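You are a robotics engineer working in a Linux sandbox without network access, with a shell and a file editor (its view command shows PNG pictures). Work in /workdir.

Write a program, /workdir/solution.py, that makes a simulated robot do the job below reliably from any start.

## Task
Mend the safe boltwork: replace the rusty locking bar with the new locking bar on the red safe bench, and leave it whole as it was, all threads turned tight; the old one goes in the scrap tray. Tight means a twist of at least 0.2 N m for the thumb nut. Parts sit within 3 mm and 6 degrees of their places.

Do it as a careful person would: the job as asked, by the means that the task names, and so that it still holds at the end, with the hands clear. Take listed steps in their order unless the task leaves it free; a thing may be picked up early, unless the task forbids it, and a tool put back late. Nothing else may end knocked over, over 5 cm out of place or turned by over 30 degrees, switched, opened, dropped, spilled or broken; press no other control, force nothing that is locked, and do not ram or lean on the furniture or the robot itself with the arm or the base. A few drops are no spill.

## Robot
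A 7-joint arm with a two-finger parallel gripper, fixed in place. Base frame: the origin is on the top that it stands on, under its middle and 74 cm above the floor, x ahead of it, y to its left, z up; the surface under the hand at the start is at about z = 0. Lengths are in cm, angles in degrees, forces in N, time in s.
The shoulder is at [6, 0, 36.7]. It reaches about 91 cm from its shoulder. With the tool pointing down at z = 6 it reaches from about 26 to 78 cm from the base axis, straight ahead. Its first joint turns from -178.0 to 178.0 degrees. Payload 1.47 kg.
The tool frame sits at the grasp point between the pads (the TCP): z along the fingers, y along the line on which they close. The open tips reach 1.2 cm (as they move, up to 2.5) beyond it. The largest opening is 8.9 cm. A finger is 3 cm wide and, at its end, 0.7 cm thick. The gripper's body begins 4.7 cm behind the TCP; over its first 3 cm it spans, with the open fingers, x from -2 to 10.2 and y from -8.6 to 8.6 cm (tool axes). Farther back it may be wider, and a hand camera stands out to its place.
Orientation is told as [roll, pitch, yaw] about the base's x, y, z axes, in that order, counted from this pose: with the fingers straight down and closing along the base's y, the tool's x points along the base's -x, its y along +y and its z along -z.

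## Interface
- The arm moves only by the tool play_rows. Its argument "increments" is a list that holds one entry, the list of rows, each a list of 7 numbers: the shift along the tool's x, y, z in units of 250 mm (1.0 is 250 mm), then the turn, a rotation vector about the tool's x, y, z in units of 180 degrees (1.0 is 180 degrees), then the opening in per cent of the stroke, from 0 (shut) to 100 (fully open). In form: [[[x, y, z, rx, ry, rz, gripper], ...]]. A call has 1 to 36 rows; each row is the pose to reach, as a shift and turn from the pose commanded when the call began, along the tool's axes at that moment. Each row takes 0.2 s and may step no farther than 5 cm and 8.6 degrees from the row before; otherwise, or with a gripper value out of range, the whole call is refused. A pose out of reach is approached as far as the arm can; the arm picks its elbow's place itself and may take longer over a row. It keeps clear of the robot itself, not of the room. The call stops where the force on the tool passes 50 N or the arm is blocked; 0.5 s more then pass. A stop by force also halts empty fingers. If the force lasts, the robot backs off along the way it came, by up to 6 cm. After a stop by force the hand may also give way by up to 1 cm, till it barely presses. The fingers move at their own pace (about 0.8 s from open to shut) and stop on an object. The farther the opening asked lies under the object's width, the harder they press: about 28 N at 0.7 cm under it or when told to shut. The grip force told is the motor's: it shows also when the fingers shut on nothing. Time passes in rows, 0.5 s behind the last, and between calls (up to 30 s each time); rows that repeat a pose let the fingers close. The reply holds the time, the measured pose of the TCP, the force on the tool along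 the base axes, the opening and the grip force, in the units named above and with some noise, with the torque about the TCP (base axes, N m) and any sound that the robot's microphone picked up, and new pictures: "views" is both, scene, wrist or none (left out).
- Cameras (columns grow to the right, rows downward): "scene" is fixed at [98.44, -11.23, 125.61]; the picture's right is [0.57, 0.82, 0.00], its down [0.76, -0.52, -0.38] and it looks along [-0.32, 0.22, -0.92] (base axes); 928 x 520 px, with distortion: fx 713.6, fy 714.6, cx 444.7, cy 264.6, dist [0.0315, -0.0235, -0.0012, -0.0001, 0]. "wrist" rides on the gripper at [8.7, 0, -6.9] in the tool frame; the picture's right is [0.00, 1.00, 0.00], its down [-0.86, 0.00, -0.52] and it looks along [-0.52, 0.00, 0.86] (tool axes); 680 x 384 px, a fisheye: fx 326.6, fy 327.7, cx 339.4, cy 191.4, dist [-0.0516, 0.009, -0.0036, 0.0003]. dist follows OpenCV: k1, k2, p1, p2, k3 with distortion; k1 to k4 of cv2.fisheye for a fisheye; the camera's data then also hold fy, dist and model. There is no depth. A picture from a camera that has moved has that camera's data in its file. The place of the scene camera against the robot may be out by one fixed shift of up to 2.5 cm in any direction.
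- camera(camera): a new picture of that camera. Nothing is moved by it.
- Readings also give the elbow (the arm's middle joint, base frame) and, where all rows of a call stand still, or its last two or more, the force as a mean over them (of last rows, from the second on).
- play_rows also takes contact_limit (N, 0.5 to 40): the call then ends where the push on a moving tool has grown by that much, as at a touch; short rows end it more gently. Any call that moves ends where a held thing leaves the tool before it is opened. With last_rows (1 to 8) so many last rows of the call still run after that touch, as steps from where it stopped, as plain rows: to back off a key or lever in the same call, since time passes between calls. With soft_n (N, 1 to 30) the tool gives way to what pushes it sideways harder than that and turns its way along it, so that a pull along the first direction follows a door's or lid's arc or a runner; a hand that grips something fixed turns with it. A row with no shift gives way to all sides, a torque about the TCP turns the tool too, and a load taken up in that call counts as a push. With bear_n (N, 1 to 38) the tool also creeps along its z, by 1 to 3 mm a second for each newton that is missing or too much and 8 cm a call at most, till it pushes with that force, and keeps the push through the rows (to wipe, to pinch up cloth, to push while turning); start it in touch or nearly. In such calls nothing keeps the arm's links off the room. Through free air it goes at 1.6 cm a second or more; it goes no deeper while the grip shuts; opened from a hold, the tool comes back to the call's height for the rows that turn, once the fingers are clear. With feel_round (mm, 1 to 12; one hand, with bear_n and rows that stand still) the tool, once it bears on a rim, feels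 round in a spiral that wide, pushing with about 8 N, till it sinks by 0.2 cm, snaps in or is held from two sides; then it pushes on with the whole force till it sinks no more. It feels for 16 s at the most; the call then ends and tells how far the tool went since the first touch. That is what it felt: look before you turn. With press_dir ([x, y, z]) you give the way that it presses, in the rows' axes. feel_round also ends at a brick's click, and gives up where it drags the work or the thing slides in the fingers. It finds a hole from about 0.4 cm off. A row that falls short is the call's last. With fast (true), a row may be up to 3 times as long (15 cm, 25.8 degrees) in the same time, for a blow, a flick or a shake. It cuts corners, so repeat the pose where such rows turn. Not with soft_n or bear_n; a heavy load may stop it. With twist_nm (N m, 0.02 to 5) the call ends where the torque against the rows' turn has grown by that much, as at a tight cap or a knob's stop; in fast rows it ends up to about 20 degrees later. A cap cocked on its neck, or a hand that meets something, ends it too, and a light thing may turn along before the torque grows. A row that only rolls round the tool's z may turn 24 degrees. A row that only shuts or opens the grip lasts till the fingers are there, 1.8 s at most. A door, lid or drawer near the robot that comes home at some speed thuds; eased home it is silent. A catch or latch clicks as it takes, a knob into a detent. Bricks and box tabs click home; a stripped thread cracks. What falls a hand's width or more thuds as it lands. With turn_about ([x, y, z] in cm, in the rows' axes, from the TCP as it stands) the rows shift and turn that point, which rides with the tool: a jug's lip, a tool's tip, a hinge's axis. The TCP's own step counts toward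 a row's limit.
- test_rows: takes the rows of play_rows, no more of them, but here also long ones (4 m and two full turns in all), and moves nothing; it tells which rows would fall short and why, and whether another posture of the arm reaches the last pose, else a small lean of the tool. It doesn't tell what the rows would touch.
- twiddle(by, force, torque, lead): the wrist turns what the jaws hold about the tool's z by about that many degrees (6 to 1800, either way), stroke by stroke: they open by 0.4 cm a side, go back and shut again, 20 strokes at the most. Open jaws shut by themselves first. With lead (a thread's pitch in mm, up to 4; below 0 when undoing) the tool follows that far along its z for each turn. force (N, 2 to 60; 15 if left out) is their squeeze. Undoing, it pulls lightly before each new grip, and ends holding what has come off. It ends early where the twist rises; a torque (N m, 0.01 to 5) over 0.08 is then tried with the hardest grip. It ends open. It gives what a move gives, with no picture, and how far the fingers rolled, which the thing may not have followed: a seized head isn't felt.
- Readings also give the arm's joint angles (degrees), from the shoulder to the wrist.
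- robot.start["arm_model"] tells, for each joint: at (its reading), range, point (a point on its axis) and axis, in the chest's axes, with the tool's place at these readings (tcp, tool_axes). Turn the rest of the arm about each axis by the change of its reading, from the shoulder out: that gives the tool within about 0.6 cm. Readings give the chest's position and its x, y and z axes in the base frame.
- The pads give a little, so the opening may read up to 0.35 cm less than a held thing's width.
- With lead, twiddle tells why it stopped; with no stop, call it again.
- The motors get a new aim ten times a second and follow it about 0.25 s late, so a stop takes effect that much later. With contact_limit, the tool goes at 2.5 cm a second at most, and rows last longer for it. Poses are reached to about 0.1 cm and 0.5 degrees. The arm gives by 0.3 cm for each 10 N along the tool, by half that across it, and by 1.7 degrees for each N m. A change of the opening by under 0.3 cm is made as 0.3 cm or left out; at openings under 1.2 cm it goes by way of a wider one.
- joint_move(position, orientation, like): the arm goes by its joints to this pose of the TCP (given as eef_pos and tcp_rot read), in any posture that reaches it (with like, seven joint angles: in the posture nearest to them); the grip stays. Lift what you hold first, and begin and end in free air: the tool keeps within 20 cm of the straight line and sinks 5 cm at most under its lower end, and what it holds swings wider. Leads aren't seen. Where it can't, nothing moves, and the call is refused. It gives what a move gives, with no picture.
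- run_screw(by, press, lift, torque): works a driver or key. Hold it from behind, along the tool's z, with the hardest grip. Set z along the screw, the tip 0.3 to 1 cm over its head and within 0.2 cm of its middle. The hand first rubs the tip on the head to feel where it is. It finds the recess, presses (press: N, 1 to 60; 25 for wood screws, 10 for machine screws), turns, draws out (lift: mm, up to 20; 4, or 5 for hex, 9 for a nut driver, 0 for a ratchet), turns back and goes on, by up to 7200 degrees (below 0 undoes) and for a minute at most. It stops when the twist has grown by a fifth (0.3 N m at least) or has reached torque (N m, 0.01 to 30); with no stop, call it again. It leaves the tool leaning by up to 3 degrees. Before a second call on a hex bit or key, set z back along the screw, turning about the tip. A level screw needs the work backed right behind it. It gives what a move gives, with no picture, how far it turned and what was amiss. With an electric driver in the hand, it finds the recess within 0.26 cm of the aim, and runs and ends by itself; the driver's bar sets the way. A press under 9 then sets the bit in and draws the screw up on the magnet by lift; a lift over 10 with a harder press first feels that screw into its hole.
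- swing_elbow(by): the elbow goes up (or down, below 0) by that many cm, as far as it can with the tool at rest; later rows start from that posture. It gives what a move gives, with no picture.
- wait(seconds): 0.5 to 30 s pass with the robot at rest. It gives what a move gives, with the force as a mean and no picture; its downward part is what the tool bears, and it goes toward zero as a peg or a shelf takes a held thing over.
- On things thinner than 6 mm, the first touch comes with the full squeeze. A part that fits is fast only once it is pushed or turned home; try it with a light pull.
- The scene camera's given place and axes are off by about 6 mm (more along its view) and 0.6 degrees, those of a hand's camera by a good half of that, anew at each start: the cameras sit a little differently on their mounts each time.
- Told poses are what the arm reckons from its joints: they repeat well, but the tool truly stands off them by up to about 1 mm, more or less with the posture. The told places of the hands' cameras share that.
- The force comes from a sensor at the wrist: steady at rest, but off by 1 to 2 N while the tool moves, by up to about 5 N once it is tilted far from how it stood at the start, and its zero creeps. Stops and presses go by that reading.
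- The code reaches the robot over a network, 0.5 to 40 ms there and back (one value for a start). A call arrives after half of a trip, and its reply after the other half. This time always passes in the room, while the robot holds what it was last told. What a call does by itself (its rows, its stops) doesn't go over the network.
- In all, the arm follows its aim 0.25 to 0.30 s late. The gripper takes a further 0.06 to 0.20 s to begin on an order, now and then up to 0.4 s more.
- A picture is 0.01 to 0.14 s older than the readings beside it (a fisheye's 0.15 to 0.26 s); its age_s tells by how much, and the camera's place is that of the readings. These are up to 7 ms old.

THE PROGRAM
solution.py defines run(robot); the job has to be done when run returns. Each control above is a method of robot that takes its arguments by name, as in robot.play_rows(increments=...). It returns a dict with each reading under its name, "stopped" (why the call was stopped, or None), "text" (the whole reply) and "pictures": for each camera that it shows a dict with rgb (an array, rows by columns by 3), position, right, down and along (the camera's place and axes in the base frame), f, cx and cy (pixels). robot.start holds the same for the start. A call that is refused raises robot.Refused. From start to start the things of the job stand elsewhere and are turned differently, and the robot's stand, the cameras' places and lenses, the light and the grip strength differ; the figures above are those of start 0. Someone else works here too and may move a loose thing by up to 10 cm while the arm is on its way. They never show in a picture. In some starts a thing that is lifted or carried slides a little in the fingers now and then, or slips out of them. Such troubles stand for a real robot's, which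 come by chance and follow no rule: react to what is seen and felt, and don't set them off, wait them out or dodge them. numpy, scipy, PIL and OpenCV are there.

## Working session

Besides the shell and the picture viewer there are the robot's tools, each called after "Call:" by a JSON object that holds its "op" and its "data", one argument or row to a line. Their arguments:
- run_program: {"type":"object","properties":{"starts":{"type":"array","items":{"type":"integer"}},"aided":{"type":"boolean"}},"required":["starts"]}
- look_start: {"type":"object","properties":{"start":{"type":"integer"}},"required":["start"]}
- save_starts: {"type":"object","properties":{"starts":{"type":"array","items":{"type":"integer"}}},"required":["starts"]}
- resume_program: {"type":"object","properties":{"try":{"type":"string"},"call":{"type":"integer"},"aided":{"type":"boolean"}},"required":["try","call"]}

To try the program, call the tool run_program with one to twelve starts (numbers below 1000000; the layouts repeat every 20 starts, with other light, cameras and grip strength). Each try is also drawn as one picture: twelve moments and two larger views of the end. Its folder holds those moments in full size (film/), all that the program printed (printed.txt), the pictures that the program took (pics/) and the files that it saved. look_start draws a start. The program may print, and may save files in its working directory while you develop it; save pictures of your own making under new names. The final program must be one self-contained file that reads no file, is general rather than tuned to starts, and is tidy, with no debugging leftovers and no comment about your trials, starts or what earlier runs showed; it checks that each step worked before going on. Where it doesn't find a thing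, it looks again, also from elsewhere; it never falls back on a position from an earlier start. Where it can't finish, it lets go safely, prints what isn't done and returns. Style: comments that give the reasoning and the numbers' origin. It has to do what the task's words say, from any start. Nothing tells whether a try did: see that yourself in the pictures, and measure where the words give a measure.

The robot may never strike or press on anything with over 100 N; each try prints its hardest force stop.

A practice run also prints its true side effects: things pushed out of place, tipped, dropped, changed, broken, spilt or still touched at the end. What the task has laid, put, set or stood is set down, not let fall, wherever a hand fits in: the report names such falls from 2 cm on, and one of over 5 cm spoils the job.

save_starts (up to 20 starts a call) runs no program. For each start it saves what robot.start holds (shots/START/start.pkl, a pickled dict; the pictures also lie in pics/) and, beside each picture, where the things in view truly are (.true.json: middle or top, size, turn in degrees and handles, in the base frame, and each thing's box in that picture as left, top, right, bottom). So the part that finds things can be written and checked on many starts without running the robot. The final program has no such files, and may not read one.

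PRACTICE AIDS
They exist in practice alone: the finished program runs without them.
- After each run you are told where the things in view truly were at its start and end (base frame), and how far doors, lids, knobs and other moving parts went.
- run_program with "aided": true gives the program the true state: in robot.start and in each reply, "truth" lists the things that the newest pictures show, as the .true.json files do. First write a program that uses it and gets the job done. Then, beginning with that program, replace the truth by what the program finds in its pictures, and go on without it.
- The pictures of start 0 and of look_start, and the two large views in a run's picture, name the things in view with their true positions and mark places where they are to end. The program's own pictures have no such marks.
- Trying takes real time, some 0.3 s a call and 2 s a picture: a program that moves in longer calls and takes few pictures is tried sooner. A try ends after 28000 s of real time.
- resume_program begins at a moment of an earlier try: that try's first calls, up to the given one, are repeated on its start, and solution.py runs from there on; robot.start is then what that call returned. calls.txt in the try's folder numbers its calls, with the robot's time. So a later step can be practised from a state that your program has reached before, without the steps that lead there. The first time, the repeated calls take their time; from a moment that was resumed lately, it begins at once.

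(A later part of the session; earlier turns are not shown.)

```bash
cd /workdir && cat src/d_planning.py
```

```text
# --------------------------------------------------------------- planning

APPROACH = 3.5  # from so far back along the tool the fingertips clear anything loose on the bench
MOST_LEAN = 56  # beyond that the wrist comes down among the things on the bench
SURE, LIKELY = 1.05, 0.78  # likeness plus edge strength: a right fit scores 1 to 1.6, a chance match under 0.8


# One way for a part to rest: its pose in a level frame, which is called its stance; the
# headings to try when it is sought; its grips in that frame; and, where the outline leaves
# doubt, spots of its upper face and whether a pin or boss then stands among them.
Lie = collections.namedtuple("Lie", "pose yaws grips top studded", defaults=(None, False))
Grip = collections.namedtuple("Grip", "pose width")
Fit = collections.namedtuple("Fit", "merit score place lie")


class Part:
    """A loose thing: its shape, how it may lie, upright first, and where it was last seen."""

    def __init__(self, name, solid, boxes, lies, seat=None):
        self.name, self.solid, self.boxes = name, solid, boxes
        self.points = cloud(boxes, 0.7)
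        self.lies, self.lie = lies, lies[0]
        self.seat = self.place = seat
        self.held = self.width = None  # in the fingers: its pose in the tool's axes, and how wide it is there

    @property
    def stance(self):
        return self.place @ inv(self.lie.pose)

    @property
    def upright(self):
        return self.lie is self.lies[0]

    def lowest(self, place):
        return apply(place, self.solid.points)[:, 2].min()

    def attitudes(self):
        """Poses over the bench to let the held part go in, as (cost, pose): in a lie, or as near as the hand can lean."""
        hanging = moved_to(DOWN @ self.held, 0)
        fingers = apply(inv(self.held), hand_points(round(self.width + 0.7, 1)))
        options = []
        for rank, lie in enumerate(self.lies):
            needed = righting(apply(hanging, lie.pose[2, :3]))
            heading = yaw_of(pose(rotvec=needed) @ hanging @ inv(lie.pose))
            for share in np.linspace(1, 0, 9):
                place = turn(z=-heading) @ pose(rotvec=share * needed) @ hanging
                fall = max(0, self.lowest(place) - apply(place, fingers)[:, 2].min() - 0.1)
                cost = norm(needed) * (1 - share) / 15 + 2 * fall + 4 * rank * (self.solid is NUT)
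                if share * norm(needed) < MOST_LEAN and fall < 1:
                    options.append((cost, shift(z=fall - self.lowest(place)) @ place))
        return options


def pinches(spots, yaws, width, depths, rolls=(0,), offsets=(), frame=np.eye(4)):
    """Grips from above in some frame, as (cost, grip), cheapest first; the plainest costs nothing.

    spots are (cost, point between the pads); the pads' lowest corner reaches a depth below that point.
    """
    grips = []
    ways = [(pitch, 0) for pitch in (0, 10, -10, 20, -20, 30, -30, 38, -38, 46, -46)] + [(0, x) for x in offsets]
    for (cost, spot), yaw, depth, (pitch, offset), roll in itertools.product(spots, yaws, depths, ways, rolls):
        sine, cosine = np.sin(np.radians(abs(pitch))), np.cos(np.radians(pitch))
        # A pitched pad bears with its low corner, so that corner is brought toward the spot.
        bearing_length = min(3.0, depth / (sine + 1e-9))
        aside = 1.5 - bearing_length / 2
        beyond = (depth - (1.5 - aside) * sine) / cosine
        tool = (frame @ shift(*spot) @ turn(z=yaw) @ turn(x=roll) @ turn(y=pitch) @ DOWN
                @ shift(offset - np.sign(pitch) * aside, 0, beyond - fingertip(width)))
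        grips.append((cost + abs(pitch) / 15 + abs(roll) / 10 + abs(offset) + 3 * (1 - depth / depths[0]),
                      Grip(tool, width)))
    return by_cost(grips)


def nut_lies():
    """Upright, on its side with its top toward +x, and upside down.

    A tipped nut is best taken with the hand leant by 38 degrees: set down with
    the hand leant the other way, it has made most of a quarter turn.
    """
    around, off_centre = range(0, 360, 15), (1, -1)
    leant = np.sin(np.radians(38))
    # Held 3 mm inside the middle of the pads' edge, it leaves their corners clear of the bench both ways.
    centred = [(0, Grip(shift(z=NUT_RADIUS) @ turn(y=38) @ turn(z=yaw) @ DOWN @ shift(z=0.3 - fingertip(2.5)), 2.5))
               for yaw in (0, 180)]
    by_rim = pinches([(0, (0, 0, NUT_RADIUS))], (0, 180), 2.5, (0.9, 0.5), (0, 20, -20), off_centre)
    on_side = [(cost / 5 + 4 * abs(grip.pose[0, 2] + leant), grip) for cost, grip in centred + by_rim]
    on_side += pinches([(4, (-0.2, 0, NUT_RADIUS + 0.7))], (90, 270), NUT_HEIGHT, (1.2, 0.7), offsets=off_centre)
    on_head = [(cost / 5 + 4 * abs(norm(grip.pose[:2, 2]) - leant), grip)
               for cost, grip in pinches([(0, (0, 0, 1.15))], around, 2.5, (1.0, 0.7), offsets=off_centre)]
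    on_head += pinches([(5, (0, 0, NUT_HEIGHT))], around, 1.4, (BOSS - 0.05,), offsets=off_centre)
    upright = pinches([(0, (0, 0, NUT_HEIGHT))], around, 2.6, (1.3, 0.8), offsets=off_centre)
    radii = (0.6, 0.75, 0.9, 1.05)
    return [Lie(np.eye(4), [0], upright, rings(radii, 0, NUT_HEIGHT)),
            Lie(pose((-NUT_MIDDLE, 0, NUT_RADIUS), (0, 90, 0)), range(0, 360, 45), by_cost(on_side)),
            Lie(pose((0, 0, NUT_HEIGHT), (0, 180, 0)), [0], by_cost(on_head), rings(radii, 0, NUT_HEIGHT - BOSS), True)]


def bar_lies():
    """With the pin up, to the right and to the left."""
    spots = [((x + 0.3) ** 2 / 4, (x, 0, 0)) for x in (-0.3, 0.5, -1.1, 1.7, -2.2, 3, -4, 4.4)]
    grips = pinches(spots, (0, 180), 2.0, (0.8, 0.6, 0.4), (0, 6, -6, 12, -12, 18, -18))
    return [Lie(turn(x=roll), (0, 180), grips, rings((0.2, 0.35, 0.5, 0.6), PIN_X, 1), roll == 0)
            for roll in (0, 90, -90)]


def plate_lies(along_y, along_x=()):
    """A plate is taken by its edges at these (cost, distance) along its limbs, with
    the fingertips 1 mm over the bench; by its faces only if it stands on edge."""
    grips = (pinches([(cost, (0, y, PLATE)) for cost, y in along_y], (90, 270), 2.2, (0.6, 0.45))
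             + pinches([(cost, (x, 0, PLATE)) for cost, x in along_x], (0, 180), 2.0, (0.6, 0.45)))
    for side in (90, -90):
        grips += pinches([(cost + 6, (0, y, 1.1)) for cost, y in along_y], (90, 270), PLATE, (1.5,),
                         frame=pose((0, 0, PLATE / 2), (0, side, 0)))
        grips += pinches([(cost + 6, (x, 0, 1)) for cost, x in along_x], (0, 180), PLATE, (1.5,),
                         frame=pose((0, 0, PLATE / 2), (side, 0, 0)))
    return [Lie(np.eye(4), [0], by_cost(grips))]


def rings(radii, x, z):
    return np.insert(np.vstack([circle(radius, x) for radius in radii]), 2, z, axis=1)


def by_cost(options):
    return sorted(options, key=lambda option: option[0])


def cheapest(options, extra_cost):
    """The (total, choice) with the least cost of its own plus extra cost; options come cheapest first."""
    best = (np.inf, None)
    for cost, choice in options:
        if cost >= best[0]:
            break
        best = min(best, (cost + extra_cost(choice), choice), key=lambda pair: pair[0])
    return best


class Bench:
    """What stands where, and which ways that leaves for the hand."""

    def __init__(self, case):
        self.case = case
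        self.plan = Plan(case, (-45, 42), (-48, 45), 0.3)
        self.clutter = np.zeros(self.plan.grid.shape[:2], np.float32)
        self.seen = np.zeros(self.clutter.shape, bool)

        # Each part is best held over its centre of mass, the carrier by its stem.
        nut = [(-1.3, 1.3, -0.6, 0.6, 0, NUT_HEIGHT), (-0.6, 0.6, -1.3, 1.3, 0, NUT_HEIGHT)]
        self.nuts = [Part("thumb nut", NUT, nut, nut_lies(), case @ seat) for seat in NUT_SEATS]
        self.strap = Part("guide strap", STRAP, [(-1.1, 1.1, -7.2, 7.2, 0, PLATE)],
                          plate_lies([(abs(y) / 2, y) for y in range(-6, 7, 2)]), case @ STRAP_SEAT)
        self.carrier = Part("bolt carrier", CARRIER, [(-1.1, 1.1, -6.2, 6.2, 0, PLATE), (-6.2, -1.1, -1, 1, 0, PLATE)],
                            plate_lies([(2, y) for y in (3, -3, 4.7, -4.7)], [(0, -2.9), (1, -4.7)]),
                            case @ CARRIER_SEAT)
        bar = [(-BAR_HALF, BAR_HALF, -1, 1, -1, 1), (PIN_X - 0.4, PIN_X + 0.4, -0.4, 0.4, 1, 2.3)]
        lies = bar_lies()
        self.rusty_bar = Part("rusty locking bar", RUSTY_BAR, bar, lies, case @ BAR_SEAT)
        self.new_bar = Part("new locking bar", NEW_BAR, bar, lies, case @ BAR_SEAT)
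        self.new_bar.place = None
        x, y = TRAY_HALF
        self.tray = Part("scrap tray", TRAY, [
            (-x, x, -y, y, 0, TRAY_FLOOR), *both_sides(-x, x, y - TRAY_WALL, y, 0, TRAY_RIM),
            (x - TRAY_WALL, x, -y, y, 0, TRAY_RIM), (-x, TRAY_WALL - x, -y, y, 0, TRAY_RIM)],
            [Lie(np.eye(4), [0], [])])
        self.parts = [*self.nuts, self.strap, self.carrier, self.rusty_bar, self.new_bar, self.tray]

    def others(self, *parts):
        return [other for other in self.parts if other not in parts and other.place is not None]

    def obstacles(self, part):
        """All known things but this part, as (frame, boxes)."""
        fixed = (self.case, CASE_SHELL + CASE_WORKS + BAR_REST)
        return [fixed] + [(other.place, other.boxes) for other in self.others(part)]

    def on_case(self, place):
        """Nothing that lies on the bench or in the tray has its origin as high as the case's floor."""
        return place[2, 3] > CASE_FLOOR - 0.5

    def seated(self, part):
        """Within two thirds of the 3 mm and 6 degrees allowed; a nut may be turned any way."""
        error = inv(part.seat) @ part.place
        angle = tilt_of(error) if part.solid is NUT else norm(rotvec_of(error))
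        return norm(error[:3, 3]) < 0.2 and angle < 4

    def on_stud(self, nut):
        offset = (inv(nut.seat) @ nut.place)[:3, 3]
        return nut.upright and norm(offset[:2]) < 0.4 and -0.4 < offset[2] < 1.0

    def over_slot(self, bar):
        """Whether a bar was last in or above the middle slot, with its weight behind the front wall."""
        return bar.place is not None and bool(np.all(np.abs((inv(bar.seat) @ bar.place)[:2, 3]) < (4.5, 1)))

    def over_tray(self, part):
        """The share of a part that lies within the tray's rim."""
        if self.tray.place is None:
            return 0.0
        points = apply(inv(self.tray.place) @ part.place, part.points)
        return np.all(np.abs(points[:, :2]) < TRAY_HALF, 1).mean()

    def in_tray(self, bar):
        return self.over_tray(bar) == 1 and bar.place[2, 3] < TRAY_FLOOR + 1.4

    def refined(self, part, views, stance, lie):
        """The fit of a part lying so near a stance, leaving out what may cover it."""
        covers = [(other.solid, other.place) for other in self.others(part) if other.stance[2, 3] > stance[2, 3] + 0.5]
        for cover in covers + [(CASE, self.case)] * bool(part is self.new_bar or not self.on_case(stance)):
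            views = [view.behind(*cover) for view in views]
        spread = np.array([1, 1, 0.4, 4, 6, 6])
        if part is self.tray:
            spread[2:5] = 0.01
        elif len(lie.yaws) > 2:
            spread[4:] = 12, 25  # halfway to the next heading tried
        stance = fit_pose(views, part.solid, stance @ lie.pose, spread, (12, 8, 6, 4, 3, 2), stance) @ inv(lie.pose)
        # A tilt that moves no point by over 2 mm is within what the fit can tell.
        level = pose(stance[:3, 3], (0, 0, yaw_of(stance)))
        if np.abs(apply(stance, part.points) - apply(level, part.points)).max() < 0.2:
            resting = -part.lowest(lie.pose)
            stance = at_height(level, resting) if level[2, 3] < resting + 0.2 else level
        place = stance @ lie.pose
        score = likeness(views, part.solid, place) + np.mean([edge_strength(v, part.solid, place[None]) for v in views])
        merit = score - tilt_of(stance) / 300 * (part.solid is NUT)  # its fit may tumble into another lie
        if lie.top is not None:
            # A bare face is rough by 1 to 3.5 %, one with a pin or boss by 6 % or more.
            rough = min(roughness(view, stance, lie.top) for view in views)
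            merit -= 0.3 * abs(ramp(rough, 0.03, 0.07) - lie.studded) * (rough < np.inf)
        return Fit(merit + 0.02 * (lie is part.lies[0]), score, place, lie)  # in doubt it is upright

    def guesses(self, part, views, plan):
        """Stances that a part may have, on the bench or dropped onto something, but not in the leaflet's pictures."""
        for solid, place in [(other.solid, other.place) for other in self.others(part)] + [(CRANK, self.case)]:
            if solid.colour == part.solid.colour:
                views = [view.behind(solid, place) for view in views]
        beside_case = [view.behind(CASE, self.case) for view in views]
        stances = sightings(beside_case, part.solid, plan)
        for place in leanings(beside_case if part is self.new_bar else views, part.solid.colour, part.points, plan):
            if part.solid is NUT:
                stances.append(shift(*apply(place, NUT_HEIGHT / 2 * UP) - NUT_MIDDLE * UP))
            elif part in (self.strap, self.carrier):  # their two faces look alike
                stances.append(place if place[2, 2] > 0 else place @ pose(PLATE * UP, (180, 0, 0)))
            elif part is not self.tray:
                stances.append(place @ turn(x=-np.degrees(np.arctan2(place[2, 1], place[2, 2]))))
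        return [stance for stance in stances if self.clutter_under(stance[None, :3, 3])[0] < 10]

    def adopt(self, part, views, stances, least):
        """Takes the best fit near any of the stances for a part's place, if it scores enough."""
        fits = []
        for stance in stances:
            in_place = part.solid is NUT and norm((stance - part.seat)[:3, 3]) < 1
            fits += [self.refined(part, views, stance @ turn(z=yaw), lie)
                     for lie in (part.lies[:1] if in_place else part.lies) for yaw in lie.yaws]
        best = max(fits, key=lambda fit: fit.merit, default=None)
        if best is None or best.score < least:
            return False
        reversed_strap = part is self.strap and best.place[:3, 0] @ part.place[:3, 0] < 0  # its two ends look alike
        part.place, part.lie = best.place @ turn(z=180 * reversed_strap), best.lie
        return True

    def confirm(self, part, views):
        """Tells whether the views plainly show a part about where it was, and updates its place."""
        return self.adopt(part, views, [part.stance], SURE)

    def search(self, part, views, plan):
        """Tells whether the views show a part anywhere in a plan, and updates its place."""
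        last = [] if part.place is None else [part.stance]
        return self.adopt(part, views, last + self.guesses(part, views, plan), LIKELY)

    def unmoved(self, part, view):
        """Whether one view, in which the fingers may hide much of it, still shows a part at its place."""
        fit = self.refined(part, [view], part.stance, part.lie)
        return fit.score > 0.5 and norm((fit.place - part.place)[:3, 3]) < 0.9

    def chart(self, views, load):
        """Notes how high things may stand where most views show neither wood nor a known thing.

        A small patch is taken for a small thing.  A large one may be the
        leaflet, which stands beside the case and rises by 2 for each 1 outward.
        """
        plan = self.plan
        points = apply(self.case, np.dstack([plan.grid, np.zeros(self.clutter.shape)]))
        shown, explained = np.zeros((2,) + self.clutter.shape)
        for view in views:
            known = view.mask(CASE, self.case, 6) | (view.colour("wood") > 0.5)
            for part in self.others(load):
                known |= view.mask(part.solid, part.place, 8)
            pixels = view.project(points)
            shown += sample(~view.hidden, pixels)
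            explained += sample(known & ~view.hidden, pixels)
        self.seen = shown > 0.5
        unknown = cv2.morphologyEx(np.uint8(explained < 0.45 * shown), cv2.MORPH_OPEN, np.ones((3, 3)))  # not stains
        patches = cv2.connectedComponents(unknown)[1]
        large = unknown * (np.bincount(patches.ravel())[patches] * plan.cell ** 2 > 60)

        def outward_sum(cells):
            total = np.cumsum(cells, 0, dtype=np.float32) * plan.cell
            return np.abs(total - total[np.argmin(np.abs(plan.ys))])

        behind = outward_sum(outward_sum(large) > 0)
        self.clutter = cv2.dilate(np.minimum(2.5 + 2 * behind, 28) * (unknown + behind > 0), np.ones((3, 3)))

    def clutter_under(self, points):
        return self.plan.read(self.clutter, points)

    def relief(self, part):
        """How high anything but this part stands, cell by cell of the plan."""
        relief = self.clutter
        for frame, boxes in self.obstacles(part):
            for box in boxes:
                corners = apply(frame, cloud([box], 50))
                relief = np.maximum(relief, self.plan.covered(corners) * np.float32(corners[:, 2].max()))
        return relief

    def canopy(self, part):
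        """How low a moving hand may come: 1.2 over the relief and 1.5 beside it, sloping off for the arm's lag."""
        canopy = cv2.dilate(self.relief(part) + 1.2, np.ones((11, 11)))
        for _ in range(18):
            canopy = np.maximum(canopy, cv2.dilate(canopy, np.ones((3, 3))) - 0.4)
        return canopy

    def gap(self, points, part):
        """The least distance from points to anything but the bench's top and the given part, up to 1."""
        clutter = self.clutter_under(points)
        gap = np.min(points[:, 2] - clutter, initial=1.0, where=clutter > 0)
        points = points[points[:, 2] < TRAVEL_HEIGHT]
        for frame, boxes in self.obstacles(part):
            low, high = np.array(boxes)[:, 0::2], np.array(boxes)[:, 1::2]
            local = apply(inv(frame), points)
            local = local[np.all((local > low.min(0) - 1) & (local < high.max(0) + 1), 1), None]
            gap = np.min(norm(np.maximum(np.maximum(low - local, local - high), 0), axis=-1), initial=gap)
        return gap

    def awkwardness(self, tool, part, width):
        """The cost of bringing the hand down to grip a part so wide, and the opening to do it with."""
        back = tool @ shift(z=-APPROACH)
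        if tilt_of(tool @ DOWN) > MOST_LEAN or not (reachable(tool) and reachable(back)):
            return np.inf, None
        shut = apply(tool, hand_points(width))
        if shut[:, 2].min() < 0 or self.gap(shut, part) <= 0:
            return np.inf, None
        way = [tool, tool @ shift(z=-1.2), tool @ shift(z=-2.4), back, shift(z=2) @ back, shift(z=4.5) @ back]

        # In the case all is known to a millimetre; loose things are known less well.
        wanted = 0.25 if tool[2, 3] > BAR_SEAT[2, 3] else 0.5

        def tightness(opening):
            points, gap = hand_points(opening), 1.0
            if apply(tool, points)[:, 2].min() < 0.04:
                return np.inf
            for frame in way:
                gap = min(gap, self.gap(apply(frame, points), part))
                if gap < 0.08:
                    return np.inf
            return 4 * max(0.0, wanted - gap)

        cost, opening = cheapest([(0, round(width + 1.4, 1)), (0.7, round(width + 0.7, 1))], tightness)
        return cost + abs(swing_and_lean(tool)[0]) / 300, opening

    def best_goal(self, part, grip, goals):
        """The (cost, pose) to set a part down at.  The hand may stay 2 mm high, as the part is let down by touch."""
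        return cheapest(goals, lambda goal: self.awkwardness(shift(z=0.2) @ goal @ grip.pose, part, grip.width)[0])

    def best_grip(self, part, goals=()):
        """A grip, in the part's frame, that suits where it lies and, if one does, also where it is to go; or None."""
        def extra_cost(grip):
            cost = self.awkwardness(part.place @ grip.pose, part, grip.width)[0]
            return cost + min(4, self.best_goal(part, grip, goals)[0]) if goals and cost < np.inf else cost

        grips = [(cost, Grip(inv(part.lie.pose) @ grip.pose, grip.width)) for cost, grip in part.lie.grips]
        return cheapest(grips, extra_cost)[1]

    def way_out(self, part, points):
        """Shifts that bring a gripped part out from under the case's edge, or away from its feet."""
        if self.on_case(part.place):
            return []
        lift = 0.5 * UP
        least = min(0.3, self.gap(points + lift, part)) - 0.03
        for distance, angle in [(0, 0), *itertools.product((1.5, 3, 5, 7.5, 10), range(0, 360, 30))]:
            aside = self.case[:3, :3] @ apply(turn(z=angle), (distance, 0, 0))
            if (all(self.gap(points + aside + z * UP, part) > 0.3 for z in range(1, 9))
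                    and all(self.gap(points + lift + aside * share, part) > max(least, 0)
                            for share in (0.2, 0.4, 0.6, 0.8, 1))):
                return [lift, lift + aside] if distance else []
        return []

    def parking(self, part):
        """Free places on the bench as (cost, pose): roomy, near the case and well within reach."""
        room = self.plan.distance_to((self.relief(part) > 0) | ~self.seen)
        looming = cv2.dilate(self.clutter, np.ones((75, 75)))  # within the 11 cm that the camera stands out
        stances = []
        for x, y in self.plan.grid[::5, ::5][room[::5, ::5] > 3]:
            spot = apply(self.case, (x, y, 0))
            # Along the arm, a part can be gripped with the hand leant outward as well;
            # across it, the new bar can be gripped either way round.
            heading = bearing(spot) + 90 * (part in (self.strap, self.new_bar))
            stance = pose(spot, (0, 0, heading))
            spare = self.plan.read(room, apply(stance, part.points)).min()
            radius = norm((spot - SHOULDER)[:2])
            route = [part.seat[:3, 3], *self.way_round(part, part.seat[:3, 3], spot), spot]
            way = norm(np.diff(route, axis=0)[:, :2], axis=1).sum()
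            way += 2 * self.plan.read(looming, np.linspace(spot, self.case[:3, 3])).max()
            cost = 0.6 * max(0, 5 - spare) + 0.2 * max(0, radius - 63, 38 - radius) + 0.06 * way
            if spare > 1.5:
                stances += [(cost, stance @ turn(z=yaw)) for yaw in range(0, 360, 45 if part.solid is NUT else 180)]
        attitudes = part.attitudes()
        return by_cost([(cost + more, stance @ attitude)
                        for cost, stance in by_cost(stances)[:800] for more, attitude in attitudes])

    def tray_places(self, part):
        """Poses of a bar on the tray's floor as (cost, pose); a round bar may go in rolled."""
        inner = np.array(TRAY_HALF) - TRAY_WALL
        goals = []
        for x, y, yaw in itertools.product((0, 1.2, -1.2), (0, 1.2, -1.2, 2.2, -2.2), (0, 15, -15, 30, -30)):
            spare = np.min(inner - np.abs(apply(pose((x, y, 0), (0, 0, yaw)), part.points)[:, :2]))
            for flip, roll, pitch in itertools.product((0, 180), (0, 10, -10, 20, -20, 30, -30), (0, 8, -8, 16, -16)):
                # Leant either way, the bar or the lower finger touches the floor with the bar's middle so much higher.
                higher = max(BAR_HALF * np.sin(np.radians(abs(pitch))), 2.2 * np.sin(np.radians(abs(roll))))
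                stance = pose((x, y, TRAY_FLOOR + 1 + higher), (0, 0, yaw + flip)) @ turn(y=pitch) @ turn(x=roll)
                cost = max(0, 2 - spare) + 2 * higher + (abs(roll) + abs(pitch)) / 50
                if spare > 0.6:
                    goals.append((cost, self.tray.place @ stance @ part.lie.pose))
        return by_cost(goals)

    def way_round(self, part, inner, outer):
        """Places between two others by which a nut or bar passes over the front wall,
        so that it can't fall among the works, and then keeps off the case's overhang."""
        (_, y, _), (outer_x, outer_y, _) = ends = apply(inv(self.case), [inner, outer])
        if part in (self.strap, self.carrier) or off_case(ends[0]) > 0 or off_case(ends[1]) == 0:
            return []
        front = 9 if part.solid is NUT else 12
        corners = [(front, y, 0)] + [(front, 17 * np.sign(outer_y), 0)] * int(outer_x < 4)
        return list(apply(self.case, corners))
```

```bash
cd /workdir && cat src/e_handling.py src/f_job.py
```

```text
# --------------------------------------------------------------- handling

HOVER = 2.8      # over a seat; the strap then clears the studs, the tallest thing to pass, by 8 mm
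NUT_HOVER = 1.6  # a nut has only 6 mm of stud to pass


def overview(point):
    """A pose some 40 up, well over the leaflet, from which the hand camera looks straight down."""
    return viewpoint(point, 0, 50, 25, 0)


class Handler:
    """Finds, picks up and sets down parts."""

    def __init__(self, robot):
        self.hand = Hand(robot)
        self.bench = self.canopy = None

    def raised(self, tool):
        """A pose lifted clear of everything; a part is carried low, so that it can't fall far."""
        points = apply(tool, self.hand.bulk())
        least = CARRYING_HEIGHT if self.hand.load else TRAVEL_HEIGHT
        floor = np.maximum(self.bench.plan.read(self.canopy, points), least)
        return shift(z=max(0, np.max(floor - points[:, 2]))) @ tool

    def rise(self):
        self.canopy = self.bench.canopy(self.hand.load)
        target = self.raised(self.hand.tool)
        if target[2, 3] > self.hand.tool[2, 3] + 0.4:
            self.hand.reach(target, limit=20)  # a part may rub on its pins

    def travel(self, target):
        hand = self.hand
        self.rise()
        if hand.load:
            here, there = hand.load.place[:3, 3], (target @ hand.load.held)[:3, 3]
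            way_out, way_in = (self.bench.way_round(hand.load, *ends) for ends in [(here, there), (there, here)])
            swing, lean = hand.attitude if way_out else swing_and_lean(target)  # no turning over the case
            for place in way_out + way_in[::-1]:
                waypoint = self.raised(tool_pose(place, np.clip(swing, -135, 135), lean))
                hand.cross(within_reach(waypoint, waypoint[:3, 3]), self.raised)
        hand.cross(target, self.raised)
        hand.reach(target)
        hand.reach(target)  # makes up for the last millimetre

    def withdraw(self):
        self.hand.reach(self.hand.tool @ shift(z=-APPROACH), limit=10)

    def look_at(self, point, swing=0, distance=16, pitch=0, aside=0):
        self.rise()
        self.hand.cross(viewpoint(point, swing, distance, pitch, aside), self.raised)
        view, load = self.hand.look(), self.hand.load
        return view.behind(load.solid, load.place, 12) if load else view

    def spot_case(self):
        """The case's rough pose; the arm swings elsewhere while it hides the case or faces away from it."""
        hand = self.hand
        hand.move(at_height(hand.tool, max(42, hand.tool[2, 3])))  # well over the leaflet
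        for angle in (None, 0, 55, -55, 110, -110):
            if angle is not None:
                hand.unfold(overview(apply(turn(z=angle), (55, 0, 0))))
            for camera in ("scene", "wrist"):
                case = find_case(View(hand.robot.camera(camera=camera)["pictures"][camera]))
                if case is not None:
                    return case
        raise Trouble("the boltwork is nowhere to be seen")

    def get_bearings(self):
        """Measures the case's pose, the bench's colour and the hand camera's place."""
        hand = self.hand
        case = self.spot_case()
        hand.unfold(overview(case[:3, 3]))
        view = hand.look()
        hand.wood = view.wood = view.bench_chroma()
        case = find_case(view)
        if case is None:
            raise Trouble("the hand camera doesn't show the boltwork")
        self.bench = Bench(case)
        views = [self.look_at(apply(case, (-4, 0, 8)), *angles)
                 for angles in [(0, 25, 0), (-80, 16, 0), (-80, 16, 25), (0, 16, 25), (0, 16, 0), (80, 16, 0)]]
        case, hand.correction = calibrate(views, case)
        if likeness(views, CARRIER, case @ CARRIER_SEAT) < 0.5:
            raise Trouble("the close views of the boltwork don't agree")
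        self.bench = Bench(case)
        self.survey()
        return True

    def survey(self):
        """Looks over the whole bench for all that lies loose."""
        bench = self.bench
        views = [self.look_at(apply(bench.case, (x, y, 0)), 0, 46, 25)
                 for x, y in [(-14, 10), (6, 8), (6, -14), (-14, -18)]]
        for part in bench.parts:
            fitted = part.seat is not None and part.place is not None and bench.seated(part)
            if not (part is self.hand.load or fitted or part.place is not None and bench.confirm(part, views)):
                bench.search(part, views, bench.plan)
        bench.chart(views, self.hand.load)

    def locate(self, part):
        """Measures a part's place from two sides; searches for it if it is gone."""
        hand = self.hand
        if hand.twisted and not hand.load:
            self.rise()
            hand.cross(overview(self.bench.case[:3, 3]), self.raised)
            hand.unfold(hand.tool)
        distance, aside = (22, 9) if hand.load else (16, 0)  # past what is in the fingers

        def look_round(point, swings, farther=0):
            return [self.look_at(point, swing, distance + farther, aside=np.sign(swing) * aside) for swing in swings]

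        for turned in (0, 15, -30, 35):
            if part.place is not None:
                expected = at_height(part.place, min(part.place[2, 3], CASE_TOP))[:3, 3]
                views = look_round(expected, (turned - 40, turned + 40))
                if self.bench.confirm(part, views):
                    return
                views += look_round(expected * (1, 1, 0.5), (125, 0, -125), 8)
                if self.bench.search(part, views, Plan(shift(*expected[:2]), (-20, 20), (-20, 20), 0.25)):
                    if norm(part.place[:3, 3] - expected) < 3:
                        return
                    continue
            self.survey()
        raise Trouble(f"the {part.name} is nowhere to be seen")

    def grip(self, part, held, width):
        """Shuts the fingers on a part and checks by their opening that it is between them."""
        hand, opening = self.hand, self.hand.opening
        hand.jaws(0)
        if abs(hand.width - width) > 0.45:  # the pads give by up to 0.35
            hand.jaws(opening)
            self.withdraw()
            raise Trouble(f"the fingers missed the {part.name}")
        self.hold(part, held, width)

    def hold(self, part, held, width):
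        if part.solid is NUT:  # it is round, so its x axis may as well point away from the hand
            away = (0.01, 0, 1) @ held[:3, :3]
            held = held @ turn(z=np.degrees(np.arctan2(away[1], away[0])))
        part.held, part.width, part.place = held, width, self.hand.tool @ held
        self.hand.load, self.hand.opening = part, 0

    def take(self, part, goals=()):
        """Picks up a part that has just been located, in a grip that suits the goals if there is one."""
        hand, bench = self.hand, self.bench
        grip = bench.best_grip(part, goals)
        if grip is None:
            raise Trouble(f"the fingers can't get at the {part.name}")
        tool = part.place @ grip.pose
        hand.jaws(bench.awkwardness(tool, part, grip.width)[1])
        self.travel(tool @ shift(z=-APPROACH))
        if not bench.unmoved(part, hand.look()):
            raise Trouble(f"the {part.name} is no longer where it was")
        hand.reach(tool)
        # The pads centre the part between them; what the hand has missed by along them remains.
        missed = (inv(hand.tool) @ tool)[:3, 3]
        self.grip(part, shift(missed[0], 0, missed[2]) @ inv(grip.pose), grip.width)
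        start = hand.tool
        for offset in bench.way_out(part, apply(start, hand.bulk())):
            hand.reach(shift(*offset) @ start, limit=12)

    def measure_grip(self, part):
        """Sees how a part now sits in the fingers; returns whether it has slid.

        Between flat pads it can only shift along them and turn about the line of closing.
        """
        view, tool = self.hand.look(), self.hand.tool
        pads = tool @ shift(z=fingertip(part.width) - 0.5)
        # A nut is too small for one picture to tell its distance.
        depths = [0] if part.solid is NUT else np.linspace(-0.3, 0.9, 9)
        slides = [pose((x, 0, z), (0, pitch, 0))
                  for x, z, pitch in itertools.product(np.linspace(-1.5, 1.5, 41), depths, np.linspace(-24, 24, 33))]
        places = pads @ np.array(slides) @ inv(pads) @ part.place
        corners = np.insert(cloud(part.boxes, 50), 3, 1, axis=1).T
        distances = norm((places - part.place) @ corners, axis=1).max(1)
        # The farther a slide, the better it has to fit to be believed; under 3 mm it may be the fit's own error.
        best = np.argmax(edge_strength(view, part.solid, places) - 0.08 * np.sqrt(distances))
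        slid = distances[best] > 0.3
        if slid:
            part.place = places[best]
        if part.solid in (STRAP, CARRIER):  # their holes have only a millimetre of play
            part.place = fit_pose([view], part.solid, part.place, (0.15, 0.1, 0.05, 0.5, 1.5, 1), (6, 4, 3, 2), tool)
        part.held = inv(tool) @ part.place
        return slid

    def hover(self, part, goals):
        """Brings the held part to just over the best of what goals() lists, and returns that goal."""
        above = shift(z=NUT_HOVER if part.solid is NUT else HOVER)
        for _ in range(4):
            goal = self.bench.best_goal(part, Grip(inv(part.held), part.width), goals())[1]
            if goal is None:
                raise Trouble(f"the {part.name} can't be put in its place from this grip")
            self.travel(above @ goal @ inv(part.held))
            if not self.measure_grip(part):
                self.hand.reach(above @ goal @ inv(part.held))
                return goal
        raise Trouble(f"the {part.name} keeps sliding in the fingers")

    def lower(self, part, goal):
        """Lets the held part down until it bears; returns how high it then stands over its goal."""
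        if not self.hand.touch_down(HOVER + 1.5):
            raise Trouble(f"nothing bears the {part.name} where it should")
        return part.place[2, 3] - goal[2, 3]

    def press(self, **manner):
        """Bears straight down with 7 N for two seconds, which a part's grip stands without sliding."""
        tool = self.hand.tool
        self.hand.move(*[tool] * 10, bear_n=7, press_dir=(-tool[2, :3]).tolist(), **manner)

    def let_go(self, part):
        opening = self.bench.awkwardness(shift(z=0.3) @ self.hand.tool, part, part.width)[1]
        self.hand.release(opening or part.width + 0.7)
        self.withdraw()

    def lay_down(self, part, goal, floor):
        """Lets go of the held part if it gets down to this floor, give or take an unseen slide."""
        self.lower(part, goal)
        if part.lowest(part.place) > floor + 0.5:
            self.measure_grip(part)
        if part.lowest(part.place) > floor + 1.2:
            return False
        self.let_go(part)
        part.place = pose((*goal[:2, 3], floor - part.lowest(np.eye(4))), (0, 0, yaw_of(goal))) @ part.lie.pose
        return True

    def park(self, part):
        """Sets the held part down on a free place of the bench."""
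        if not self.lay_down(part, self.hover(part, lambda: self.bench.parking(part)), 0):
            self.survey()
            raise Trouble(f"the {part.name} came to bear above the bench")


# ---------------------------------------------------------------- the job

LEAD = 1.25         # mm a turn: the nut rises 7 mm in 5.6 turns
THREAD_START = 0.7  # over its seat a nut rests on the thread, steadied by the stud's plain end
NUT_GRIP = 2.8      # the TCP over a nut's foot, which leaves the fingertips 3 mm over the strap
TIGHT = 0.35        # safely over the 0.2 N m asked for
SQUEEZE = 30


class Job(Handler):
    """The steps.  Each first looks or feels how things stand and returns True
    only if they are as they should be; otherwise it acts and is called again."""

    def steps(self):
        yield "finding the boltwork", self.get_bearings
        for number in (0, 1):
            yield f"taking thumb nut {number + 1} off", lambda n=number: self.take_off(self.bench.nuts[n])
        yield "taking the guide strap off", lambda: self.take_off(self.bench.strap)
        yield "taking the bolt carrier off", lambda: self.take_off(self.bench.carrier)
        yield "laying the rusty bar in the scrap tray", self.scrap_bar
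        yield "fitting the new bar", self.fit_bar
        yield "refitting the bolt carrier", lambda: self.fit_plate(self.bench.carrier)
        yield "refitting the guide strap", lambda: self.fit_plate(self.bench.strap)
        for number in (0, 1):
            yield f"tightening thumb nut {number + 1}", lambda n=number: self.fit_nut(self.bench.nuts[n])
        yield "checking that the rusty bar is still in the tray", self.scrap_bar

    def insist(self, step):
        """Repeats a step until it reports success.

        After trouble, a part left in the fingers is put down to be gripped
        afresh; if trouble goes on, something may have been moved unseen.
        """
        troubles = []
        for _ in range(10):
            try:
                if self.hand.load:
                    self.park(self.hand.load)
                if len(troubles) > 1 and step != self.get_bearings:
                    self.survey()
                if step():
                    return
            except Trouble as trouble:
                troubles.append(trouble)
                print(f"Trying again: {trouble}.")
        raise troubles[-1] if troubles else Trouble("a part never came to lie right")

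    def take_off(self, part):
        self.locate(part)
        if not (self.bench.on_case(part.place) or self.bench.over_tray(part) > 0.25):
            return True
        if part.solid is NUT and self.bench.on_stud(part):
            self.run_nut(part, "come off", by=-1800, lead=-LEAD)
            self.hold(part, shift(z=NUT_GRIP) @ DOWN, 2 * NUT_RADIUS)
        else:
            self.take(part)
        self.park(part)
        return False

    def run_nut(self, nut, ending, **turning):
        """Twiddles a nut along its stud until the robot gives this reason for stopping."""
        hand = self.hand
        hand.jaws(2 * NUT_RADIUS + 1.2)

        def on_nut(swing):
            return tool_pose((*nut.seat[:2, 3], max(nut.place[2, 3], nut.seat[2, 3]) + NUT_GRIP), swing)

        self.travel(on_nut(0))
        for _ in range(6):  # a call makes about 2.5 turns
            stopped = hand.call("twiddle", force=SQUEEZE, **turning)
            hand.opening = hand.width
            if ending in stopped:
                return
            if stopped:
                raise Trouble(f"turning the thumb nut ended early: {stopped}")
            # The strokes let the hand wander by a millimetre, so it is centred again.
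            nut.place = fit_pose([hand.look()], NUT, nut.place, (0.02, 0.02, 0.5, 0.1, 0.1, 0.1), (16, 10, 6, 4, 2))
            hand.reach(on_nut(swing_and_lean(hand.tool)[0]))
        raise Trouble("the thumb nut doesn't follow the fingers")

    def scrap_bar(self):
        bench, bar = self.bench, self.bench.rusty_bar
        self.locate(bench.tray)
        self.locate(bar)
        if bench.in_tray(bar):
            return True
        self.take(bar, bench.tray_places(bar))
        for _ in range(3):
            goal = self.hover(bar, lambda: bench.tray_places(bar))
            if bench.unmoved(bench.tray, self.hand.look()) and self.lay_down(bar, goal, TRAY_FLOOR):
                return False
            self.locate(bench.tray)
        raise Trouble("the rusty bar didn't get down to the tray's floor")

    def fit_bar(self):
        """Polished steel is hard to see in the steel case, so there the bar is checked by touch."""
        bar = self.bench.new_bar
        if self.bench.over_slot(bar):
            self.lift_bar_out()
        self.lay_bar_in()
        if not bar.upright:
            self.roll_bar_upright()
        bar.place = bar.seat
        return self.pinch_pin(7.45, 90)

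    def lay_bar_in(self):
        """Lays the new bar in its slot a little forward, as its head clears the stop by only 1 mm."""
        bar = self.bench.new_bar
        self.locate(bar)
        goals = [[(0, bar.seat @ shift(x=forward) @ bar.lie.pose)] for forward in (0.3, 0.7)]
        self.take(bar, goals[0])
        for options in goals:
            if self.lower(bar, self.hover(bar, options.copy)) > 0.2:
                self.press(soft_n=2)  # the slot's edges guide the round shank in
            if bar.place[2, 3] < bar.seat[2, 3] + 0.3:
                self.let_go(bar)
                return
        raise Trouble("the new bar didn't go down into its slot")

    def lift_bar_out(self):
        """Feels for the new bar in its slot and parks it where it can be seen."""
        bar = self.bench.new_bar
        between_walls = self.fingertips_at(-3.3, 5.4)
        self.rise()
        self.hand.jaws(3.4)
        bar.place = None  # if it isn't there, it has to be sought
        self.travel(between_walls)
        self.grip(bar, inv(between_walls) @ bar.seat @ bar.lie.pose, 2.0)
        self.park(bar)

    def fingertips_at(self, x, z, yaw=0):
        """The upright tool with its fingertips at this point of the middle slot, closing across it at yaw 0."""
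        poses = [self.bench.case @ pose((x, 0, z), (0, 0, yaw + flip)) @ DOWN @ shift(z=-fingertip(1.8))
                 for flip in (0, 180)]
        return min(poses, key=lambda tool: abs(swing_and_lean(tool)[0]))

    def pinch_pin(self, z, yaw):
        """Shuts the fingertips on the new bar's pin, which draws it to its place; tells whether it was there."""
        hand = self.hand
        self.rise()
        hand.jaws(3.6)
        self.travel(self.fingertips_at(CARRIER_SEAT[0, 3], z, yaw))
        for opening in (2.0, 1.3, 0):  # by stages, so that the pin is pushed and not struck
            hand.jaws(opening)
        found = 0.3 < hand.width < 1.1
        hand.jaws(2.0)
        self.withdraw()
        return found

    def roll_bar_upright(self):
        """Rolls a bar that lies on its side.  In the slot, unlike on the bench, the
        hand can lean by 30 degrees either way; a pinch at the pin does the rest."""
        hand, bar = self.hand, self.bench.new_bar
        upright, toward_pin = self.fingertips_at(-3.3, 5.75), bar.lie.pose[1, 2]

        def leant(angle):
            return bar.seat @ turn(x=toward_pin * angle) @ inv(bar.seat) @ upright

        self.rise()
        hand.jaws(2.9)
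        self.travel(leant(-30) @ shift(z=-APPROACH))
        hand.reach(leant(-30))
        self.grip(bar, inv(hand.tool) @ bar.place, 2.0)
        lift = shift(z=0.6)  # the head's corners sweep 0.4 below its faces
        hand.reach(lift @ leant(-30), limit=12)
        hand.move(*[lift @ leant(angle) for angle in range(-26, 31, 4)], contact_limit=12)
        hand.touch_down(1.0)
        hand.release(2.9)
        bar.place, bar.lie = bar.seat, bar.lies[0]
        self.withdraw()
        self.pinch_pin(7.9, 0)

    def put_on_pins(self, part, goals):
        """Lowers the held part over its pins or studs, feeling round for them if it lands on top."""
        for _ in range(2):
            goal = self.hover(part, goals.copy)
            self.lower(part, goal)
            for manner in ({"soft_n": 2}, {"feel_round": 4}):
                if part.place[2, 3] - goal[2, 3] > 0.25:
                    self.press(**manner)
            if part.place[2, 3] - goal[2, 3] < 0.3:
                self.let_go(part)
                return
        raise Trouble(f"the {part.name} didn't go down onto its seat")

    def fit_plate(self, plate):
        self.locate(plate)
        if self.bench.seated(plate):
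            return True
        goals = [(0, plate.seat)]
        self.take(plate, goals)
        self.put_on_pins(plate, goals)
        return False

    def fit_nut(self, nut):
        self.locate(nut)
        if not self.bench.on_stud(nut):
            if not nut.upright or self.bench.on_case(nut.place):
                self.take(nut)
                self.park(nut)
                return False
            goals = [(0, nut.seat @ pose((0, 0, THREAD_START), (0, 0, yaw))) for yaw in range(0, 360, 30)]
            self.take(nut, goals)
            self.put_on_pins(nut, goals)
            return False
        self.run_nut(nut, "torque asked for", by=1800, lead=LEAD, torque=TIGHT)
        self.withdraw()
        self.locate(nut)
        if not self.bench.seated(nut):
            raise Trouble("the thumb nut is tight before it is down")
        return True

    def stand_clear(self):
        """Lets down whatever is still held where the hand is, and lifts the hand away."""
        hand = self.hand
        if hand.load:
            hand.touch_down(hand.tool[2, 3])
            hand.release(hand.width + 1)
        hand.move(at_height(hand.tool, max(30, hand.tool[2, 3])))


def run(robot):
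    job = Job(robot)
    steps = list(job.steps())
    try:
        while steps:
            job.insist(steps[0][1])
            steps.pop(0)
        print("The boltwork is mended.")
    except Trouble as trouble:
        print(f"Stopped because {trouble}. Not done: {'; '.join(name for name, _ in steps)}.")
    try:
        job.stand_clear()
    except Trouble as trouble:
        print(f"The hand couldn't be lifted clear: {trouble}.")
```

```bash
cd /workdir && cat tmp/t22.py; echo ------; cat tmp/t17.py; echo ------; cat tmp/replay.py; echo ------; cat tmp/dev.py; echo -----; cat tmp/inject.py; echo ----; cat tmp/pairs.py; nproc
```

```text
from pairs import *
seen=set();_S['echo']=True
for e in PAIRS:
    if not e['name'].startswith(sys.argv[1]) or (abs(e['x'][0])<.5 and e['x'][2]>7): continue
    k=(e['run'],tuple(e['x'][:2].round()))
    if k in seen: continue
    seen.add(k)
    b,p=bench_of(e);vs=views_of(e);P(e['run'][4:],end=' ')
    b.recognise(p,vs,Plan(shift(*p.place[:2,3]),(-20,20),(-20,20),.25))
------
# recognition of tipped parts on recorded view pairs of an old run
from replay import *
import re,time
def setup(d):
    rec=record(d)[1];cams=[i+1 for i,r in enumerate(rec) if r[0]=='camera' and 'wrist' in r[2]['pictures']]
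    job=Job(Fake(d,0));v=viewat(d,cams[0],job);job.hand.wood=v.wood=v.bench_chroma()
    case,job.hand.correction=calibrate([viewat(d,c,job) for c in cams[1:7]],find_case(v));job.bench=Bench(case);return job,rec,cams
if __name__=='__main__':
  _S['echo']=True
  for d in sys.argv[2:]:
    job,rec,cams=setup(d);b=job.bench
    for l in open(rundir(d)+'/log.txt'):
        m=re.match(r'\[(\d+) \d+\]  see ('+sys.argv[1]+r') True \[.*?\] \[(.*?)\].*truetilt (\d+)',l)
        if not m: continue
        c=int(m[1]);x=np.array(m[3].split(),float);p=[p for p in b.parts if p.name==m[2]][0]
        p.place=b.case@pose(x[:3],(0,0,x[3]));p.lie=p.lies[0];_S['truth']=rec[c-1][2]['truth'];_S['t']=c
        b.recognise(p,[viewat(d,k,job) for k in cams[cams.index(c)-1:cams.index(c)+1]],Plan(shift(*p.place[:2,3]),(-20,20),(-20,20),.25))
------
import glob,sys
exec(''.join(open(f).read() for f in sorted(glob.glob('/workdir/src/[a-z]_*.py')))+open('/workdir/tmp/dev.py').read())
_src=open('/workdir/tmp/lib.py').read();exec(_src[_src.index('from data'):])
class End(BaseException): pass
def rundir(d): return glob.glob(f'/workdir/runs/{d}')[0]
def record(d): return pickle.load(open(rundir(d)+'/rec.pkl','rb'))
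def withpics(d,i,o):
    o=dict(o);o['pictures']={c:dict(p,rgb=cv2.imdecode(p['rgb'],1)) for c,p in o['pictures'].items()};return o
class Fake:
    class Refused(Exception): pass
    def __init__(s,d,stop): s.d=d;s.start,s.rec=record(d);s.i=0;s.stop=stop
    def __getattr__(s,n):
        def f(**k):
            if s.i>=min(s.stop,len(s.rec)): raise End
            m,_,o=s.rec[s.i];s.i+=1
            if m!=n: _print('DIVERGED at',s.i,m,n);raise End
            if isinstance(o,str): raise s.Refused(o)
            return withpics(s.d,s.i,o)
        return f
def replay(d,stop=1e9,echo=False):
    _S['echo']=echo;_REC.clear();job=Job(_Robot(Fake(d,stop)))
    try:
        for n,s in job.steps(): job.insist(s)
    except (End,Trouble): pass
    _S['echo']=True
    return job
def viewat(d,i,job):
    "view of call i (1-based) with the hand put at the reading before it"
    rec=record(d)[1];h=job.hand
    h.reading=[o for n,k,o in rec[:i] if 'eef_pos' in o][-1]
    class R:
        def camera(s,**k): return withpics(d,i,rec[i-1][2])
    r=h.robot;h.robot=R();v=h.look();h.robot=r;return v
P=_print
__all__=[k for k in globals() if not k.startswith('__')]
------


# ---- dev hooks
import pickle as _pk, time as _time, traceback as _tb
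np.set_printoptions(precision=2, suppress=True, linewidth=200)
_LOG=[];_REC=[];_S={}
_OFF={'thumb nut':(0,0,-.8),'guide strap':(0,0,-.35),'bolt carrier':(2.55,0,-.35),'locking bar':(0,0,-.65),'rusty locking bar':(0,0,-.65),'scrap tray':(0,0,-1.2)}
_print=print
def _log(*a):
    s=f"[{len(_REC)} {_S.get('t',0):.0f}] "+' '.join(str(round(float(x),2)) if isinstance(x,(float,np.floating)) else str(x) for x in a);_LOG.append(s)
    if _S.get('echo'): _print(s)
def print(*a):
    _log('##',*a)
    if 'Trying' not in a[0]: _print(f'[{len(_REC)}]',a[0][:130])
class _Robot:
    def __init__(s,r): s.r=r;s.start=r.start;s.Refused=r.Refused
    def __getattr__(s,n):
        def f(**k):
            try: o=getattr(s.r,n)(**k)
            except s.r.Refused as e:
                _REC.append((n,k,str(e)));raise
            d=dict(o);d['pictures']={c:dict(p,rgb=cv2.imencode('.png',np.asarray(p['rgb'],np.uint8))[1]) for c,p in (o.get('pictures') or {}).items()};_REC.append((n,k,d))
            if 'time_s' in o:_S['t']=o['time_s']
            if o.get('pictures'):_S['truth']=o.get('truth')
            st=o.get('stopped')
            if n=='twiddle': _log('twiddle',o.get('fingers rolled'),o['eef_pos'][2],o['width'],st)
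            elif st and 'changed by as much' not in st: _log('STOP',n,st.split(';')[0],o.get('width'),o.get('eef_pos'))
            if 'heard' in o['text']: _log('HEARD',o.get('heard'))
            if 'out of reach' in o['text'] and n!='swing_elbow': _log('OUT OF REACH')
            return o
        return f
def _cf(b,T):
    e=inv(b.case)@T;return np.r_[e[:3,3],yaw_of(e),tilt_of(e)].round(1)
def _err(part):
    n=part.name.replace('new ','');c=apply(part.place,-np.array(_OFF[n]))
    T=[t for t in _S.get('truth') or [] if t['name']==n and 'centre' in t]
    if not T: return ''
    t=min(T,key=lambda t:norm(t['centre']-c));m=2 if n in('scrap tray',) else 1
    return f"err {(c-t['centre']).round(2)} yaw {wrap(m*(yaw_of(part.place)-t['yaw']))/m:.0f} truetilt {t['tilt']}"
def _wrap(cls,name,after):
    f=getattr(cls,name)
    def g(s,*a,**k):
        t=_time.time();r=f(s,*a,**k);_S['dt']=round(_time.time()-t,1);after(s,r,*a);return r
    setattr(cls,name,g)
_wrap(Bench,'refined',lambda s,r,p,v,g,l:(_S.setdefault('sc',[]).append((round(r.merit,2),round(r.score,2),[l is x for x in p.lies].index(True))),len(v)==1 and _log(' check',p.name,_S.pop('sc')[0][1],norm((r.place-p.place)[:3,3]))))
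def _tops():
    sc=sorted(_S.pop('sc',[]))[::-1];return ' '.join('%.2f(%.2f)/%d'%x for i,x in enumerate(sc) if x[2] not in [y[2] for y in sc[:i]])
_wrap(Bench,'adopt',lambda s,r,p,v,*a:_log({2:' see',4:' survey',5:' seek'}.get(len(v)),p.name,r,_tops(),*((_cf(s,p.place),_err(p)) if r else ()),_S['dt']))
_wrap(Bench,'best_grip',lambda s,r,p,*g:r and _log(' grip',p.name,r.width,r.pose[:3,3].round(1),'lean',round(tilt_of(p.place@r.pose@DOWN)),np.array(s.awkwardness(p.place@r.pose,p,r.width)),_S['dt']))
_wrap(Handler,'hold',lambda s,r,p,*a:setattr(p,'gripped',p.held))
_wrap(Bench,'way_out',lambda s,r,*a:r and _log(' way out',r[-1]))
_wrap(Handler,'measure_grip',lambda s,r,p:_log(' held',p.name,'SLID' if r else '',(p.held-p.gripped)[:3,3],'turn',rotvec_of(p.held@inv(p.gripped))[1],_err(p)))
_wrap(Handler,'lower',lambda s,r,p,g:_log(' lower',p.name,r,_cf(s.bench,g)))
_wrap(Hand,'unfold',lambda s,r,*a:_log(' unfold',np.round(s.reading['joint angles'])))
_wrap(Handler,'press',lambda s,r,*a:_log(' pressed',_cf(s.bench,s.hand.load.place)))
_wrap(Job,'pinch_pin',lambda s,r,*a:_log(' pinch',a,r))
_run=run
def run(robot):
    try: _run(_Robot(robot))
    except Exception: _print(_tb.format_exc()[-1500:]);_LOG.append(_tb.format_exc())
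    open('log.txt','w').write('\n'.join(_LOG)+'\n')
    _pk.dump(({k:v for k,v in robot.start.items() if k!='pictures'},_REC),open('rec.pkl','wb'))
-----

# ---- practice only: opens the fingers somewhere along the first carry of a step
_INJ={'p':PROB,'at':None,'armed':False}
_ins=Job.insist
def _insist(s,step): _INJ['armed']=True;_INJ['job']=s;return _ins(s,step)
Job.insist=_insist
def _held(s,r,part,*h):
    rng=_INJ.setdefault('rng',np.random.default_rng(int(abs(s.bench.case[0,3])*1e4)))
    _INJ['at']=rng.uniform(1,38) if _INJ['armed'] and rng.random()<_INJ['p'].get(part.name.split()[0],0) else None;_INJ['armed']=False
_wrap(Handler,'hold',_held)
def _play(s,**k):
    f=_Robot.__getattr__(s,'play_rows');job=_INJ['job']
    if job.hand.load and _INJ['at'] is not None:
        rows=k['increments'][0];d=np.cumsum(norm(np.diff(np.vstack([[0,0,0],np.array(rows)[:,:3]*25]),axis=0),axis=1))
        if d[-1]>_INJ['at']:
            i=max(0,int(np.argmax(d>_INJ['at']))-1);w=100*(job.hand.width+1.6)/STROKE
            new=rows[:i]+[r[:6]+[w] for r in rows[i:i+2]];new+=new[-1:]*4+[new[-1][:6]+[0]]*3
            _INJ['at']=None;o=f(increments=[new]);_log('INJECT',job.hand.load.name,apply(inv(job.bench.case),o['eef_pos']).round(1),o['width']);return o
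        _INJ['at']-=d[-1]
    return f(**k)
_Robot.play_rows=_play
----
from replay import *
PAIRS=pickle.load(open('/workdir/tmp/pairs.pk','rb'))
def views_of(e):
    vs=[]
    for p,r in zip(e['pics'],e['reads']):
        class R:
            start=r
            def camera(s,**k): return {'pictures':{'wrist':dict(p,rgb=cv2.imdecode(p['rgb'],1))}}
        h=Hand(R());h.wood=e['wood'];h.correction=e['corr'];vs.append(h.look())
    return vs
_B={}
def bench_of(e):
    if e['run'] not in _B: _B[e['run']]=Bench(e['case'])
    b=_B[e['run']];p=[p for p in b.parts if p.name==e['name']][0]
    for q in b.parts: q.place=None
    x=e['x'];p.place=b.case@pose(x[:3],(0,0,x[3]));p.lie=p.lies[0];_S['truth']=e['truth'];_S['t']=e['call']
    return b,p
def truth_of(e):
    c=apply(e['case'],e['x'][:3])
    return min([t for t in e['truth'] if t['name']==e['name'].replace('new ','') and 'centre' in t],key=lambda t:norm(t['centre']-c))
__all__=[k for k in globals() if not k.startswith('__')]
2
```

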